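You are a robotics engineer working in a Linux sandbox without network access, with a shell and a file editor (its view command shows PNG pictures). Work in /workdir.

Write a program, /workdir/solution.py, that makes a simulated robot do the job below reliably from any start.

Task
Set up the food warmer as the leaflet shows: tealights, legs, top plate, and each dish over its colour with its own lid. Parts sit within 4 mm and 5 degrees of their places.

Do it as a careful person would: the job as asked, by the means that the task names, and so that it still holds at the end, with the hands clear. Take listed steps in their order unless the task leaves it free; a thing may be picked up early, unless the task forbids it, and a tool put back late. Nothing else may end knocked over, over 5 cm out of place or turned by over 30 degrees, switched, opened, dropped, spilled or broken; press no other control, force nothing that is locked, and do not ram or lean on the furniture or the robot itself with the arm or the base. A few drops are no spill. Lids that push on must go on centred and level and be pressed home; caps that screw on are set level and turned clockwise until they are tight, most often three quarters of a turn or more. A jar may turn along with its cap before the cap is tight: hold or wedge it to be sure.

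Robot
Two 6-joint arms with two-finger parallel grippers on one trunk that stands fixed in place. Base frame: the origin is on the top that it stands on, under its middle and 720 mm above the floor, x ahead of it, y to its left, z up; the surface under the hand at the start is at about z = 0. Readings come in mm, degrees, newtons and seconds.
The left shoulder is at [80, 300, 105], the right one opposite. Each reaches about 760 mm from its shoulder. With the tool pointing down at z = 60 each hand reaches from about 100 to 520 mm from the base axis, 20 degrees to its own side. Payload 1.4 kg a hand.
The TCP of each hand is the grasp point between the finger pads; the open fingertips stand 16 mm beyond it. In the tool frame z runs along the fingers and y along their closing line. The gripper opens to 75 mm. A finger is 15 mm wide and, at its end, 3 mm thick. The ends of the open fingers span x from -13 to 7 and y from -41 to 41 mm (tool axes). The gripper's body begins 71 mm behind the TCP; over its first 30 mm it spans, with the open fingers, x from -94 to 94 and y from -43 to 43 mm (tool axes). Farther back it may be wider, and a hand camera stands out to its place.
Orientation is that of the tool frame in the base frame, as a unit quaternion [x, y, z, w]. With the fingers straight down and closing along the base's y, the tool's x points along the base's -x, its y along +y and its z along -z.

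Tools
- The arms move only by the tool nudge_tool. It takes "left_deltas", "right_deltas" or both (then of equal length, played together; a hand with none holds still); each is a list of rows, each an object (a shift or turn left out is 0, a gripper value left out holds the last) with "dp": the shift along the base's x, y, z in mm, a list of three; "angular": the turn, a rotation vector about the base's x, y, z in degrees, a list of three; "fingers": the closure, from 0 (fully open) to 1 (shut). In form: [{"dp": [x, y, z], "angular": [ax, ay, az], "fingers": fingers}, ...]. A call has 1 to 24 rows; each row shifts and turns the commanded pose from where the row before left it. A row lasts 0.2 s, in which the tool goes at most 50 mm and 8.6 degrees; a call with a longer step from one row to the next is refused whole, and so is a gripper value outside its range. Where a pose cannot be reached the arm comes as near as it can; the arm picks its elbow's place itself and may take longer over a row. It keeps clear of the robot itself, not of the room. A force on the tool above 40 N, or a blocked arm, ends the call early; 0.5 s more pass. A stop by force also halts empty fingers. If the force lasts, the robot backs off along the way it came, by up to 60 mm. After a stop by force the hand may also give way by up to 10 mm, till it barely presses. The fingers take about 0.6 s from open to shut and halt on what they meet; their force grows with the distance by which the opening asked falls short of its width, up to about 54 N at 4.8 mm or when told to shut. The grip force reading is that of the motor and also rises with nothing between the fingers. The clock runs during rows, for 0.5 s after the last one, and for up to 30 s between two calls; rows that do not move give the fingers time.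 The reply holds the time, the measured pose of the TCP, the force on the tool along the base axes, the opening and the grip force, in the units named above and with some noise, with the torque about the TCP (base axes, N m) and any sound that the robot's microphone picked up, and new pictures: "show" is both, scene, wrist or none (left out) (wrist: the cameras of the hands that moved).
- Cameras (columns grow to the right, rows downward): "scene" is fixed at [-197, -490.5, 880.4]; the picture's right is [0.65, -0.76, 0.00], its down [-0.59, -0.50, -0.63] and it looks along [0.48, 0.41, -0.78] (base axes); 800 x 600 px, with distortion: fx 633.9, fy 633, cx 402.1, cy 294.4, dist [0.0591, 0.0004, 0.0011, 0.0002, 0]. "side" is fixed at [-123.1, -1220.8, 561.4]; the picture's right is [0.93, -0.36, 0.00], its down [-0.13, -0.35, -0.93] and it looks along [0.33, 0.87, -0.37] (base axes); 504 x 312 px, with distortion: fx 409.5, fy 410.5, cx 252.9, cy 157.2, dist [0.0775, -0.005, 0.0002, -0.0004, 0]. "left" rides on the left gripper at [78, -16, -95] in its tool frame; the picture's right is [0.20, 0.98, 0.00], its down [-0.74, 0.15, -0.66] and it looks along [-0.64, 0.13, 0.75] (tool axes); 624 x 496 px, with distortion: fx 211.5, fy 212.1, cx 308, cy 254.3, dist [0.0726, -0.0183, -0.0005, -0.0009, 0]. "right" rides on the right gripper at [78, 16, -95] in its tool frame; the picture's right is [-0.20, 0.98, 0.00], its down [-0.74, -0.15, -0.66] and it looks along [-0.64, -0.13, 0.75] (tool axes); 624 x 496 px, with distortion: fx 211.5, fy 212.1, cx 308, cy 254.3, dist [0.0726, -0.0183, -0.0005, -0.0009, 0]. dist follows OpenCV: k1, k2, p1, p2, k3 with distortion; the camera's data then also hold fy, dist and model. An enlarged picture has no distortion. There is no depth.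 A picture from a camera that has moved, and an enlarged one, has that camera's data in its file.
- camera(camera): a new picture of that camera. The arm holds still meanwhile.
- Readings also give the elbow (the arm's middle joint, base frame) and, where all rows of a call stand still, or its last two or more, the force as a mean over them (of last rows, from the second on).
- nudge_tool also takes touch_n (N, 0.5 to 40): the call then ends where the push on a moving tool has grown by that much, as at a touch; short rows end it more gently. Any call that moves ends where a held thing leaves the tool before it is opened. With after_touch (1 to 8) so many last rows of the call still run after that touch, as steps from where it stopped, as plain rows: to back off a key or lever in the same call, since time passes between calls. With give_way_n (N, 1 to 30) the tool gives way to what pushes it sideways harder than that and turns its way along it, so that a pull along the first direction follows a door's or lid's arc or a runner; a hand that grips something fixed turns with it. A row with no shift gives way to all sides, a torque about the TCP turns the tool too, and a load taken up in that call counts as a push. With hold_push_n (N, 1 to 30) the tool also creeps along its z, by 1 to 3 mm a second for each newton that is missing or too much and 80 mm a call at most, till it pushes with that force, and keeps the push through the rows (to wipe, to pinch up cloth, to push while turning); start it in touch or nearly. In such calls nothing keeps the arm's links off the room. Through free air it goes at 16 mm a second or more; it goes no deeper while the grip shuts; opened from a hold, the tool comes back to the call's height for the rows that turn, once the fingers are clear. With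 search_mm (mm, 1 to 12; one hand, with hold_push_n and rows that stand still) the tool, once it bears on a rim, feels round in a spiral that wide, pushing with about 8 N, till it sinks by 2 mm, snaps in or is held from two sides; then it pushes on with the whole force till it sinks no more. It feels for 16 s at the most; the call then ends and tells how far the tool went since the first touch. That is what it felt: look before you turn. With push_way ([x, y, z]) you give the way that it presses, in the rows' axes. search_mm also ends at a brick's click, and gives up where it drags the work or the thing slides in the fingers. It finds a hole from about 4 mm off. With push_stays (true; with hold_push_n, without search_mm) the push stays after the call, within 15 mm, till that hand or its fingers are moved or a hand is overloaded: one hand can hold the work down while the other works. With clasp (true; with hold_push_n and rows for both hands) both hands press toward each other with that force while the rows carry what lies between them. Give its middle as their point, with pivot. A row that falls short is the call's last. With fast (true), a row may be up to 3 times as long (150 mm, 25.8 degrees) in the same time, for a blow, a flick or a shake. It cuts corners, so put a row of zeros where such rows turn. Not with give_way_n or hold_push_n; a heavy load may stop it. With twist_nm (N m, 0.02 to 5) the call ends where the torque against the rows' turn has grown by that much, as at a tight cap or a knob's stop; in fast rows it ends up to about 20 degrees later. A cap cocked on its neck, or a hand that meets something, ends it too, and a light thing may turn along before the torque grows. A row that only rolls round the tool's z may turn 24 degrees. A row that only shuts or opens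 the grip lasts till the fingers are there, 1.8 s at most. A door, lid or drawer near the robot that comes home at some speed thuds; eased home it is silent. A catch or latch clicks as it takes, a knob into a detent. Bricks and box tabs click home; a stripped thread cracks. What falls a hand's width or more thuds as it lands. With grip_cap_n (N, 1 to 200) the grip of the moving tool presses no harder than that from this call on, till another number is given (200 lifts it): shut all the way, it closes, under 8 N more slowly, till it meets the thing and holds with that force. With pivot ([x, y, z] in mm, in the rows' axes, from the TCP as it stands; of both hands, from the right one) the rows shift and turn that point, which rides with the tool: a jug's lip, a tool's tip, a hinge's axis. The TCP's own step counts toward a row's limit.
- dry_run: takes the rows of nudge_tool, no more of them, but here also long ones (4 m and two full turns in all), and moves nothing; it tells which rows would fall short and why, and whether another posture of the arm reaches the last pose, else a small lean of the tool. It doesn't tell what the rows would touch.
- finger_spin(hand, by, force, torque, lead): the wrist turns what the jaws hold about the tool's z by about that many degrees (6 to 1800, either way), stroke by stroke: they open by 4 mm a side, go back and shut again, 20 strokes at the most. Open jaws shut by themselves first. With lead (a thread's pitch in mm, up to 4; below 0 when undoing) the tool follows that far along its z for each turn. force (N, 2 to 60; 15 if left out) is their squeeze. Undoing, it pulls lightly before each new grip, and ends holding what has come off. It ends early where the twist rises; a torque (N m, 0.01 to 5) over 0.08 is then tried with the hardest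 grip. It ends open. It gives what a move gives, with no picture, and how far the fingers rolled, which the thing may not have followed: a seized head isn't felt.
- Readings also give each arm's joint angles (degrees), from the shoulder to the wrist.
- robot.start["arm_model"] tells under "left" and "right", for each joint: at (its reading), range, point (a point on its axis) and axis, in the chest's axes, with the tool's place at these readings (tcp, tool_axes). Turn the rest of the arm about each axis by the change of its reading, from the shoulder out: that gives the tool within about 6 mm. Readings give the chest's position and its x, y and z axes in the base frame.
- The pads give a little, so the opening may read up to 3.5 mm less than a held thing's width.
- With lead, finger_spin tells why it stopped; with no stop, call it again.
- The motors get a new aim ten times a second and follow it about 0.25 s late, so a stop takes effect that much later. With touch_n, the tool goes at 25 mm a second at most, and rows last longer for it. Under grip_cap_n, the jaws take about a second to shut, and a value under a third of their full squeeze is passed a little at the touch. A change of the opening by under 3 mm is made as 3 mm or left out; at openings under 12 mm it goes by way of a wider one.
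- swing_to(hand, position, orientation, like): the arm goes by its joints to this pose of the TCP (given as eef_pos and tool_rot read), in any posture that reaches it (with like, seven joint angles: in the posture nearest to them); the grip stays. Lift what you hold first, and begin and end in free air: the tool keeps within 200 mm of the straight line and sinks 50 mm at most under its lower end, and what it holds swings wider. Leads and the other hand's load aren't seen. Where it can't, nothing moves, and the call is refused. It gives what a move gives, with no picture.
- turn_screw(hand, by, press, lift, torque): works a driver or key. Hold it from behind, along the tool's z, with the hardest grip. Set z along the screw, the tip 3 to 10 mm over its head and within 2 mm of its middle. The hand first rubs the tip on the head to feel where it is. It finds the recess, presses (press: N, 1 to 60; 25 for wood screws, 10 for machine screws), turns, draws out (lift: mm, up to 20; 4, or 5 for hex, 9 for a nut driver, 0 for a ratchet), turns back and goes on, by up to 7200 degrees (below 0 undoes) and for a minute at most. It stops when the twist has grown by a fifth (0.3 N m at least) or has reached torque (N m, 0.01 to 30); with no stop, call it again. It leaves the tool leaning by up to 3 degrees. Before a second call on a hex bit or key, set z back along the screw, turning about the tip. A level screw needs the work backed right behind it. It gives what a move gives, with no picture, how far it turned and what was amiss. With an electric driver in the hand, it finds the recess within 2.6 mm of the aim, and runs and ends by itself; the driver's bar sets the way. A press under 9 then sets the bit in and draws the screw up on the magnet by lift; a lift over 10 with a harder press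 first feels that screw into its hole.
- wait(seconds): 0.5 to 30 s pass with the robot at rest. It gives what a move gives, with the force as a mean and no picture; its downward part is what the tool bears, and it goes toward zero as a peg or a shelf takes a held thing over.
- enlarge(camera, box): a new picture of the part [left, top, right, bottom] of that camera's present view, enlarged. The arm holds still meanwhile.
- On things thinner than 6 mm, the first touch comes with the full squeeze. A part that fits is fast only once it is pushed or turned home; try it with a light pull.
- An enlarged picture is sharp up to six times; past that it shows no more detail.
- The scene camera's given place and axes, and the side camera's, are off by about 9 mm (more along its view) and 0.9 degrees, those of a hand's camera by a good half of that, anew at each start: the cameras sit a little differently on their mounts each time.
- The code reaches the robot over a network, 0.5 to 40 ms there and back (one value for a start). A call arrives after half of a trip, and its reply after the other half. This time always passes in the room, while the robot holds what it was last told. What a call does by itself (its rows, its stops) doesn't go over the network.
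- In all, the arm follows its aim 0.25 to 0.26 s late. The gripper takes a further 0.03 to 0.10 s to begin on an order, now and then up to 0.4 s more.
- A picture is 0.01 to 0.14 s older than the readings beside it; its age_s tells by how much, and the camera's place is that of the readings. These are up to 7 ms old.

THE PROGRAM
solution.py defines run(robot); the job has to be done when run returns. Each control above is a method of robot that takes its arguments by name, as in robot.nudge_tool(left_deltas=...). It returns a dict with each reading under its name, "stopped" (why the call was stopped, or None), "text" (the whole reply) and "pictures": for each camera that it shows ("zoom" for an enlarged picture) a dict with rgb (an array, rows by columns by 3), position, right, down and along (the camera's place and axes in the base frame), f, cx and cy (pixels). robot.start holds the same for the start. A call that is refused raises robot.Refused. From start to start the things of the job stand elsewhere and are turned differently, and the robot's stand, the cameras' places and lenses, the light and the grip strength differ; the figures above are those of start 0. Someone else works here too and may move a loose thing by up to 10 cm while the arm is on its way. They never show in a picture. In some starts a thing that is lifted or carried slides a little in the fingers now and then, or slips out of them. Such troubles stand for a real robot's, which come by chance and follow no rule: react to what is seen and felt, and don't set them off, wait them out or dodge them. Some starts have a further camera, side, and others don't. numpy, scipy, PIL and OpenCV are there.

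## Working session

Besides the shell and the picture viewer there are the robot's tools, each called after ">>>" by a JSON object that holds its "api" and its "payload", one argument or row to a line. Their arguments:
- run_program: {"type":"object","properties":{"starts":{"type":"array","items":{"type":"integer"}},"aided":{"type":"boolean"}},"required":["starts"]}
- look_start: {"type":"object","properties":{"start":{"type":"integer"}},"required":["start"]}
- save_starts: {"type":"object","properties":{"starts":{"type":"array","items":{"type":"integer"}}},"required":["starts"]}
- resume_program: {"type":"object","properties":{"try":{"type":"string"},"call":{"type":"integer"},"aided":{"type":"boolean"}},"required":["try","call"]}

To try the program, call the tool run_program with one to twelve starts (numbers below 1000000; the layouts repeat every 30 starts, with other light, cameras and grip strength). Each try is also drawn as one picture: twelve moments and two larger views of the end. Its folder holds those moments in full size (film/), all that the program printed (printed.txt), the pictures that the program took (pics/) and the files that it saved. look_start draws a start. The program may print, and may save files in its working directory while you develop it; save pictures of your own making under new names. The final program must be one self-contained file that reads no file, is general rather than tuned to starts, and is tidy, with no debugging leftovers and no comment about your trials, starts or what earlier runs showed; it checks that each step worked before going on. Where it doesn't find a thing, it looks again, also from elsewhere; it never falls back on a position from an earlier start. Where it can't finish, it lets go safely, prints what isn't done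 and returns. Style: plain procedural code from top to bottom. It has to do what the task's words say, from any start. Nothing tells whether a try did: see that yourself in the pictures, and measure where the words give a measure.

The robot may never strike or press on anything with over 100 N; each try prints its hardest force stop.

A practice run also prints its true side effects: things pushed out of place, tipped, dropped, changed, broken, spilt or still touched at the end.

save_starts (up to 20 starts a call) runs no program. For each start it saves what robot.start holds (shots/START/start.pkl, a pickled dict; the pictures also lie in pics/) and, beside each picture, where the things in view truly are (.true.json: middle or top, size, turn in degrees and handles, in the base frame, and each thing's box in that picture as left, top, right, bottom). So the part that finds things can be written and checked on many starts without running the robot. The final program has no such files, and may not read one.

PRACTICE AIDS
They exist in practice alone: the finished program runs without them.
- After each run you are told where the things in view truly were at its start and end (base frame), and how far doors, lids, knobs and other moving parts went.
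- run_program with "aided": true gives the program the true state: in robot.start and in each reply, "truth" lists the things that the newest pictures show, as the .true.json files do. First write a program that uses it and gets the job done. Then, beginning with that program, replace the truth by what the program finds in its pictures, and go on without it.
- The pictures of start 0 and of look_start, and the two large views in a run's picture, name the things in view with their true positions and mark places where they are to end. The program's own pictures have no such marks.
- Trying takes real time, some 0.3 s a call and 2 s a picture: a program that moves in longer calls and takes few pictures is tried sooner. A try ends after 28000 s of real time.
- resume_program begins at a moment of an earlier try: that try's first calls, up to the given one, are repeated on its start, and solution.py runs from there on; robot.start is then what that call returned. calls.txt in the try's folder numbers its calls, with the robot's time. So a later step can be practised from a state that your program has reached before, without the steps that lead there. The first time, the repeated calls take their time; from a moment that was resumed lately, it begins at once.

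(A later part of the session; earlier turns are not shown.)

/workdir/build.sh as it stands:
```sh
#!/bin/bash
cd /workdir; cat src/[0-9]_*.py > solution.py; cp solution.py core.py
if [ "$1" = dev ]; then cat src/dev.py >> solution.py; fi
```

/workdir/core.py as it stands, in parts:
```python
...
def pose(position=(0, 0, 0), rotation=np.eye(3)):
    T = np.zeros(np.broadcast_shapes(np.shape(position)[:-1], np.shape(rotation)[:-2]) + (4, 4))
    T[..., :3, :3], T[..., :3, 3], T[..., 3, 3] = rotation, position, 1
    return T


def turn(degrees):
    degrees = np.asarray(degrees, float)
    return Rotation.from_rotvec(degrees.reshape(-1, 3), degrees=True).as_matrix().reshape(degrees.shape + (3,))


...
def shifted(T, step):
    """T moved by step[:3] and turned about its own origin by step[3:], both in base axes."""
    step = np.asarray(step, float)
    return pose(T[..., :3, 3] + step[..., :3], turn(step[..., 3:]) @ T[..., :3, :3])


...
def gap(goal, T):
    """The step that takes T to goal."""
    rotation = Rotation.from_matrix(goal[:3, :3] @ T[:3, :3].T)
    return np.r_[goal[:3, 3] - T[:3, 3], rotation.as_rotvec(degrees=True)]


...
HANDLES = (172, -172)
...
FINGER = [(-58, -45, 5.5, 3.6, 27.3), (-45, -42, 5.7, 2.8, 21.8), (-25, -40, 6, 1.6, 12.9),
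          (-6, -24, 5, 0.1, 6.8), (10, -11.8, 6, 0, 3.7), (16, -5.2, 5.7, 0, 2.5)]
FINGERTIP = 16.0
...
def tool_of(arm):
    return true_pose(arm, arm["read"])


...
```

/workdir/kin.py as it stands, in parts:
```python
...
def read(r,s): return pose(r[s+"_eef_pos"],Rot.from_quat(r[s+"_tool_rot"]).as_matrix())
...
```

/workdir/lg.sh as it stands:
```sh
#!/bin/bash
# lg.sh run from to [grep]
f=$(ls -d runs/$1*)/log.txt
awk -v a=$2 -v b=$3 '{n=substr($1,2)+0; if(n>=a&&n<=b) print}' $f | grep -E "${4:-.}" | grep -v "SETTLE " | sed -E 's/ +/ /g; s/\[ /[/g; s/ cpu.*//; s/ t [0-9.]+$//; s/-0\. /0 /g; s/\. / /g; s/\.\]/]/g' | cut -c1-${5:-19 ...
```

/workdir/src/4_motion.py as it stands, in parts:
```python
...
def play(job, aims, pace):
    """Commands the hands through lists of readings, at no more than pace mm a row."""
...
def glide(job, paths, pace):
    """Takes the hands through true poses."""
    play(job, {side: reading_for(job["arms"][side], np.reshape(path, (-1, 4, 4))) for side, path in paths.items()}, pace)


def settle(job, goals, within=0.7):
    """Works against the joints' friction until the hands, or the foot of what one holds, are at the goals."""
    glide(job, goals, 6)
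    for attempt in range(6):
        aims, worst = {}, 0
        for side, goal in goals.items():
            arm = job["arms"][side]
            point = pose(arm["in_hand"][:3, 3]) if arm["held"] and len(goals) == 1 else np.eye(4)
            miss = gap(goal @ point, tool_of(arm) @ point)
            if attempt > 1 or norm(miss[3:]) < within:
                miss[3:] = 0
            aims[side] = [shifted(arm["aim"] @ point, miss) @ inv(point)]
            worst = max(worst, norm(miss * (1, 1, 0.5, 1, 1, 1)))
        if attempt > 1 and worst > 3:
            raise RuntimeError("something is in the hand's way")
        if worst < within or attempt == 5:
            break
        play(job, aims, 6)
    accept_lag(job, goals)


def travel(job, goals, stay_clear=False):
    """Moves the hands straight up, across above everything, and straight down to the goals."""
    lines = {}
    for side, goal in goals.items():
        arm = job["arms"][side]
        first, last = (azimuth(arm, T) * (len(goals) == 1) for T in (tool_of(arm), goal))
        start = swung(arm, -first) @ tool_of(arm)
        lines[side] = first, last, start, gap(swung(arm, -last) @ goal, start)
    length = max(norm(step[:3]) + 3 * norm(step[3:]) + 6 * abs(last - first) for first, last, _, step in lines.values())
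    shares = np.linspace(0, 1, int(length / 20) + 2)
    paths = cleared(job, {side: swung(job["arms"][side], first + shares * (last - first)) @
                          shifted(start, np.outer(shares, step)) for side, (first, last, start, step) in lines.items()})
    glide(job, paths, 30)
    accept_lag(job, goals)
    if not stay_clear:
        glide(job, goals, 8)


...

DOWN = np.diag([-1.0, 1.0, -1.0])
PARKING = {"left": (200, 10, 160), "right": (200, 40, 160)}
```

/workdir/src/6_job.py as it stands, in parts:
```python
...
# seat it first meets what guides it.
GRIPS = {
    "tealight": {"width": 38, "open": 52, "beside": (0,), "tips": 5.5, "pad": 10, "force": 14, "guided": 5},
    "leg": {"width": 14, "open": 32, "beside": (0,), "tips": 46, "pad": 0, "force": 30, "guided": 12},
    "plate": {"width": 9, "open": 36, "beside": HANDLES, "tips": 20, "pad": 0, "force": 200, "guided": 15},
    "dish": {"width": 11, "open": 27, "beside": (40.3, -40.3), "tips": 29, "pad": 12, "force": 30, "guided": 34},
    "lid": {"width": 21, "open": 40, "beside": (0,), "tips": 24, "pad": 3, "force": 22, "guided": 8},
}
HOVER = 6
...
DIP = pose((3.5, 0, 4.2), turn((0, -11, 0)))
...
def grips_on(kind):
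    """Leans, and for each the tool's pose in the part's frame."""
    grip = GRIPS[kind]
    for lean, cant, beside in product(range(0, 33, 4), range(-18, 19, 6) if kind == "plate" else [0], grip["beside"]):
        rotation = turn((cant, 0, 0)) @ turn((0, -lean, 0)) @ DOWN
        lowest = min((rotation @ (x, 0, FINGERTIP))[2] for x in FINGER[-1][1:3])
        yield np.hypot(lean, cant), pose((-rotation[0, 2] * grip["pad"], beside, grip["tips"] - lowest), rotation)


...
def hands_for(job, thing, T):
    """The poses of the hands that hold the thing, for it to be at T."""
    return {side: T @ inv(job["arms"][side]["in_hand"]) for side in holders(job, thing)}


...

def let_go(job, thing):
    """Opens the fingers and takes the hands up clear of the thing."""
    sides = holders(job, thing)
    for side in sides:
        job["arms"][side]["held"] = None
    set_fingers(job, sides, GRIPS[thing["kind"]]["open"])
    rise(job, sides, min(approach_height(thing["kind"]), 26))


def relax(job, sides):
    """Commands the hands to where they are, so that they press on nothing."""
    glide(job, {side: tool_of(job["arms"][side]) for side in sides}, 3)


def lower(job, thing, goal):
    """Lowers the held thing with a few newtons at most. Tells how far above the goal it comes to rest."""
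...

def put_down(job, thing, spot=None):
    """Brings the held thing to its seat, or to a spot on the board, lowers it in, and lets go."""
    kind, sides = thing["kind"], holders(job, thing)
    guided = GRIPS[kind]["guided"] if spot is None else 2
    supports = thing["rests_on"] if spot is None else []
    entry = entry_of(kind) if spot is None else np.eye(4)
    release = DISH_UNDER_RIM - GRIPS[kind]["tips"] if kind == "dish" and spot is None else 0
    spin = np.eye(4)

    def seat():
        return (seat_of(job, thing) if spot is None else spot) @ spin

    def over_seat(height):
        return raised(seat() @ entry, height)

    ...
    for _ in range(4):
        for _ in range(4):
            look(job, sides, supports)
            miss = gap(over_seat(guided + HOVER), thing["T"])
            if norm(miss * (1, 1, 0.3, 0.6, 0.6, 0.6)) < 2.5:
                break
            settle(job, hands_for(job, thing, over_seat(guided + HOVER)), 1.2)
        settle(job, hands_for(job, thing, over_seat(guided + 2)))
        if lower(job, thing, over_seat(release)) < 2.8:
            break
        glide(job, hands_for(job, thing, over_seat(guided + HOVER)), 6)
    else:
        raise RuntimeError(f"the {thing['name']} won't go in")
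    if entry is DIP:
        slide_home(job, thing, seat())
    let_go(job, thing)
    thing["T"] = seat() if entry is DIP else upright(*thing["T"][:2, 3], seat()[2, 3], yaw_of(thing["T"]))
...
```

```bash
cd /workdir && python3 - <<'EOF'
s=open('src/4_motion.py').read()
s=s.replace('''            if attempt > 1 or norm(miss[3:]) < within:
                miss[3:] = 0
            aims[side] = [shifted(arm["aim"] @ point, miss) @ inv(point)]
            worst = max(worst, norm(miss * (1, 1, 0.5, 1, 1, 1)))''','''            miss[2] *= abs(miss[2]) > 1.5 * within
            miss[3:] *= attempt < 2 and norm(miss[3:]) > within
            aims[side] = [shifted(arm["aim"] @ point, miss) @ inv(point)]
            worst = max(worst, norm(miss * (1, 1, 0.5, 1, 1, 1)))''')
s=s.replace('''def travel(job''','''def push_along(job, goals, way, step, steered_to):
    """Moves the hands that way in small steps, to the goals or until something bars the way with a few newtons.

    They are kept on their lines while more than steered_to is left to go. Tells how much is left in the end.
    """
    arms = {side: job["arms"][side] for side in goals}

    def misses():
        return {side: gap(goals[side], tool_of(arm))[:3] for side, arm in arms.items()}

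    left = nearest = max(miss @ way for miss in misses().values())
    unstrained, stalls = {side: [arm["aim"]] for side, arm in arms.items()}, 0
    while left > 0.7 and stalls < 4:
        aims = {}
        for side, miss in misses().items():
            move = way * (miss @ way - max(left - step, -0.5)) + (miss - way * (miss @ way)) * 0.7 * (left > steered_to)
            aims[side] = [pose(move) @ arms[side]["aim"]]
        play(job, aims, 6)
        left, stalls = max(miss @ way for miss in misses().values()), stalls + 1
        if left < nearest - 0.6 or left <= 0.7:
            nearest, unstrained, stalls = left, aims, 0
    if stalls:
        play(job, unstrained, 3)
    return left


def travel(job''')
s=s.replace('''DOWN = np.diag([-1.0, 1.0, -1.0])''','''DOWN = np.diag([-1.0, 1.0, -1.0])
DOWNWARD = DOWN[2]''')
open('src/4_motion.py','w').write(s)

s=open('src/6_job.py').read()
a=s.index('def relax'); b=s.index('def put_down')
s=s[:a]+s[b:]
a=s.index('        if lower(job'); b=s.index('    let_go(job, thing)\n    thing["T"] = seat()')
s=s[:a]+'''        if kind == "dish" and spot is None:
            push_along(job, hands_for(job, thing, over_seat(release + 12)), DOWNWARD, 5, 8)
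        short = push_along(job, hands_for(job, thing, over_seat(release)), DOWNWARD, 2, guided * (entry is not DIP))
        if short < (2.8 if release == 0 else 8):
            break
        glide(job, hands_for(job, thing, over_seat(guided + HOVER)), 6)
    else:
        raise RuntimeError(f"the {thing['name']} won't go in")
    if entry is DIP:
        way = -seat()[:3, 0]
        push_along(job, hands_for(job, thing, pose(5.5 * way) @ over_seat(max(short, 0))), way, 1.8, 0)
'''+s[b:]
s=s.replace('"tips": 29, "pad": 12','"tips": 30, "pad": 12')
s=s.replace('''    for lean, cant, beside in product(range(0, 33, 4), range(-18, 19, 6) if kind == "plate" else [0], grip["beside"]):
        rotation = turn((cant, 0, 0)) @ turn((0, -lean, 0)) @ DOWN
        lowest = min((rotation @ (x, 0, FINGERTIP))[2] for x in FINGER[-1][1:3])
        yield np.hypot(lean, cant), pose((-rotation[0, 2] * grip["pad"], beside, grip["tips"] - lowest), rotation)''',
'''    for lean, cant, beside in product(range(0, 33, 4), grip["cants"], grip["beside"]):
        rotation = turn((cant * np.sign(beside), 0, 0)) @ turn((0, -lean, 0)) @ DOWN
        lowest = min((rotation @ (x, 0, FINGERTIP))[2] for x in FINGER[-1][1:3])
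        place = (0, beside) - rotation[:2, 2] * grip["pad"]
        yield np.hypot(lean, cant - np.mean(grip["cants"])), pose((*place, grip["tips"] - lowest), rotation)''')
s=s.replace('''GRIPS = {
    "tealight": {"width": 38, "open": 52, "beside": (0,), ''','''GRIPS = {
    "tealight": {"width": 38, "open": 52, "beside": (0,), "cants": (0,), ''')
s=s.replace('"open": 32, "beside": (0,), ','"open": 32, "beside": (0,), "cants": (0,), ')
s=s.replace('"beside": HANDLES, ','"beside": HANDLES, "cants": range(-18, 19, 6), ')
s=s.replace('"beside": (40.3, -40.3), ','"beside": (40.3, -40.3), "cants": (-7,), ')
s=s.replace('"open": 40, "beside": (0,), ','"open": 40, "beside": (0,), "cants": (0,), ')
open('src/6_job.py','w').write(s)
EOF
./build.sh dev; python3 fake.py | cut -c1-160 | sed 's/np.float64//g' | tail -32
```

```text
    free right at [ 241.  -362.   133.1] lean 8 roll 19 spare 15.3 room 4.0 81.0
plate True 188 1282 3.3
    direct [(31.1), (33.1)]
    grip right at [221.  143.2  53.9] lean 7 roll -70 spare 10.6 room 46.0 56.0
    free right at [ 253.9 -131.7  116.9] lean 7 roll -23 spare 16.5 room 54.0 56.0
red dish True 215 1464 1.2
    direct [(19.2), (18.1)]
    grip left at [354.7 245.8  53.9] lean 7 roll -2 spare 25.7 room 46.0 72.0
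    free left at [294.5 113.8  53.9] lean 7 roll 2 spare 26.2 room 82.0 58.0
    direct [(18.6), (35.2)]
    grip right at [231.5  96.2  54.2] lean 8 roll -0 spare 10.7 room 87.0 27.0
    free right at [ 206.9 -165.8  117.2] lean 8 roll 12 spare 17.6 room 16.0 37.0
yellow dish True 257 1711 5.8
    direct [-inf, -inf]
    grip left at [258.1 354.7  53.9] lean 7 roll 3 spare 17.6 room 215.0 81.0
    free left at [240.9  96.2  53.9] lean 7 roll 18 spare 24.2 room 58.0 29.0
    direct [-inf, (29.1)]
    grip right at [180.3  72.9  53.9] lean 7 roll -0 spare 15.5 room 70.0 37.0
    free right at [ 201.3 -275.1  116.9] lean 7 roll 62 spare 12.6 room 23.0 59.0
green dish True 300 2000 5.6
    direct [-inf, (35.1)]
    grip right at [ 330.8 -450.    48.4] lean 4 roll 23 spare 27.6 room 42.0 34.0
    free right at [240.9 -92.2 137.4] lean 4 roll -1 spare 12.8 room 16.0 56.0
red lid True 319 2110 0.5
    direct [-inf, (33.5)]
    grip right at [ 444.9 -449.8   48.4] lean 4 roll -51 spare 18.1 room 44.0 28.0
    free right at [ 240.8 -190.1  137.4] lean 4 roll -1 spare 12.7 room 16.0 54.0
yellow lid True 338 2231 0.5
    direct [-inf, (33.9)]
    grip right at [ 217. -450.   48.] lean 0 roll 8 spare 18.4 room 42.0 28.0
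    free right at [ 241. -288.  137.] lean 0 roll -16 spare 8.9 room 16.0 52.0
green lid True 357 2341 0.5
```

>>> {"api": "run_program", "payload": {
  "starts": [2,3],
  "aided": true
}}

```text
start 2: the program ran to its end; ended at 975 s after 671 calls; force stops 0; side effects: none; picture: runs/015_start2/film.png
truly, at the start (base frame, mm): warmer leg middle [441.0, 215.0, 53.0], turned 0.0 degrees; warmer leg middle [441.0, 338.0, 53.0], turned 0.0 degrees; top plate middle [406.0, -190.0, 40.0], turned -90.0 degrees; tealight middle [473.0, 40.0, 16.0], turned -90.0 degrees; red dish middle [221.0, 185.0, 27.0], turned -90.0 degrees; red dish lid middle [331.0, -450.0, 29.0], turned -90.0 degrees; tealight middle [473.0, 112.0, 16.0], turned -90.0 degrees; yellow dish middle [346.0, 205.0, 27.0], turned -90.0 degrees; yellow dish lid middle [445.0, -450.0, 29.0], turned -90.0 degrees; tealight middle [371.0, 325.0, 16.0], turned -90.0 degrees; green dish middle [271.0, 315.0, 27.0], turned -90.0 degrees; green dish lid middle [217.0, -450.0, 29.0], turned -90.0 degrees; warmer base middle [241.0, -190.0, 21.0], turned -90.0 degrees; warmer parts board middle [331.0, -60.0, 10.0], turned -90.0 degrees; blue drying cloth middle [602.0, -497.0, 22.0], its own corners [[544.0, -388.0, 1.0], [603.0, -503.0, 1.0], [513.0, -625.0, 13.0], [666.0, -511.0, 1.0]], 18% lying open; food warmer leaflet middle [599.0, -60.0, 133.0], turned -90.0 degrees
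truly, at the end (base frame, mm): warmer leg middle [241.0, -348.0, 66.0], turned -90.0 degrees; warmer leg middle [241.0, -32.0, 66.0], turned -90.0 degrees; top plate middle [242.0, -191.0, 117.0], turned -90.0 degrees; tealight middle [241.0, -288.0, 30.0], turned -168.0 degrees; red dish middle [241.0, -93.0, 86.0], turned -69.0 degrees; red dish lid middle [242.0, -93.0, 119.0], turned -30.0 degrees; tealight middle [241.0, -190.0, 30.0], turned -71.0 degrees; yellow dish middle [242.0, -192.0, 86.0], turned -116.0 degrees; yellow dish lid middle [243.0, -193.0, 119.0], turned 18.0 degrees; tealight middle [241.0, -92.0, 30.0], turned 114.0 degrees; green dish middle [241.0, -289.0, 86.0], turned -124.0 degrees; green dish lid middle [242.0, -289.0, 119.0], turned -102.0 degrees; warmer base middle [241.0, -190.0, 21.0], turned -90.0 degrees; warmer parts board middle [331.0, -60.0, 10.0], turned -90.0 degrees; blue drying cloth middle [602.0, -497.0, 22.0], its own corners [[544.0, -388.0, 1.0], [603.0, -503.0, 1.0], [513.0, -625.0, 13.0], [666.0, -511.0, 1.0]], 18% lying open
green lid: the green lid has been moved
The food warmer is set up.

start 3: the program ran to its end; ended at 912 s after 620 calls; force stops 0; side effects: none; picture: runs/015_start3/film.png
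truly, at the start (base frame, mm): warmer leg middle [441.0, 215.0, 53.0], turned 0.0 degrees; warmer leg middle [441.0, 338.0, 53.0], turned 0.0 degrees; top plate middle [406.0, -190.0, 40.0], turned -90.0 degrees; tealight middle [473.0, 40.0, 16.0], turned -90.0 degrees; red dish middle [221.0, 185.0, 27.0], turned -90.0 degrees; red dish lid middle [331.0, -450.0, 29.0], turned -90.0 degrees; tealight middle [473.0, 112.0, 16.0], turned -90.0 degrees; yellow dish middle [346.0, 205.0, 27.0], turned -90.0 degrees; yellow dish lid middle [445.0, -450.0, 29.0], turned -90.0 degrees; tealight middle [371.0, 325.0, 16.0], turned -90.0 degrees; green dish middle [271.0, 315.0, 27.0], turned -90.0 degrees; green dish lid middle [217.0, -450.0, 29.0], turned -90.0 degrees; warmer base middle [241.0, -190.0, 21.0], turned -90.0 degrees; warmer parts board middle [331.0, -60.0, 10.0], turned -90.0 degrees; blue drying cloth middle [602.0, -497.0, 22.0], its own corners [[544.0, -388.0, 1.0], [603.0, -503.0, 1.0], [513.0, -625.0, 13.0], [666.0, -511.0, 1.0]], 18% lying open; food warmer leaflet middle [599.0, -60.0, 133.0], turned -90.0 degrees
truly, at the end (base frame, mm): warmer leg middle [241.0, -348.0, 66.0], turned -90.0 degrees; warmer leg middle [241.0, -33.0, 66.0], turned -90.0 degrees; top plate middle [242.0, -190.0, 117.0], turned -90.0 degrees; tealight middle [241.0, -288.0, 30.0], turned -169.0 degrees; red dish middle [243.0, -92.0, 86.0], turned -68.0 degrees; red dish lid middle [244.0, -92.0, 119.0], turned -29.0 degrees; tealight middle [241.0, -191.0, 30.0], turned -85.0 degrees; yellow dish middle [242.0, -191.0, 86.0], turned -117.0 degrees; yellow dish lid middle [244.0, -191.0, 119.0], turned 12.0 degrees; tealight middle [241.0, -92.0, 30.0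], turned 115.0 degrees; green dish middle [241.0, -289.0, 86.0], turned -129.0 degrees; green dish lid middle [240.0, -289.0, 119.0], turned -71.0 degrees; warmer base middle [241.0, -190.0, 21.0], turned -90.0 degrees; blue drying cloth middle [602.0, -497.0, 22.0], its own corners [[544.0, -388.0, 1.0], [603.0, -503.0, 1.0], [513.0, -625.0, 13.0], [666.0, -511.0, 1.0]], 18% lying open; warmer parts board middle [331.0, -60.0, 10.0], turned -90.0 degrees
The food warmer is set up.
```

```bash
cd /workdir; for s in 2 3; do ./lg.sh 015_start$s 20 900 "INSTALLED|!!!!|seated.*False|SEARCH|STOP" 150 | uniq | head -50; echo; done
```

```text
[98] INSTALLED tealight 3 True
[169] seated? tealight 2 False [2.8 3.3 3.9]
[204] INSTALLED tealight 2 True
[239] INSTALLED tealight 1 True
[297] INSTALLED leg 2 True
[346] INSTALLED leg 1 True
[392] INSTALLED plate True
[434] INSTALLED red dish True
[507] INSTALLED yellow dish True
[567] INSTALLED green dish True
[597] INSTALLED red lid True
[632] INSTALLED yellow lid True
[637] !!!! green lid: the green lid has been moved
[670] INSTALLED green lid True
[671] !!!! The food warmer is set up.

[86] INSTALLED tealight 3 True
[150] INSTALLED tealight 2 True
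[188] INSTALLED tealight 1 True
[240] INSTALLED leg 2 True
[272] INSTALLED leg 1 True
[341] INSTALLED plate True
[379] INSTALLED red dish True
[451] INSTALLED yellow dish True
[516] INSTALLED green dish True
[548] INSTALLED red lid True
[586] INSTALLED yellow lid True
[619] INSTALLED green lid True
[620] !!!! The food warmer is set up.
```

```bash
cd /workdir && ls && wc -l src/*.py && cat build.sh
```

```text
ba.pkl
build.sh
collect_body.py
core.py
crops.py
dv.py
fake.py
geo.py
jl.py
kin.py
lg.sh
mounts.pkl
pics
plot.py
runs
shots
sid.py
solution.py
src
start0
t1.py
t2.py
t3.py
t4.py
t5.py
t6.py
t7.py
t8.py
t9.py
tmp
vis.py
  249 src/1_models.py
  307 src/2_vision.py
  137 src/3_arms.py
  265 src/4_motion.py
  136 src/5_look.py
  298 src/6_job.py
  119 src/dev.py
 1511 total
#!/bin/bash
cd /workdir; cat src/[0-9]_*.py > solution.py; cp solution.py core.py
if [ "$1" = dev ]; then cat src/dev.py >> solution.py; fi
```

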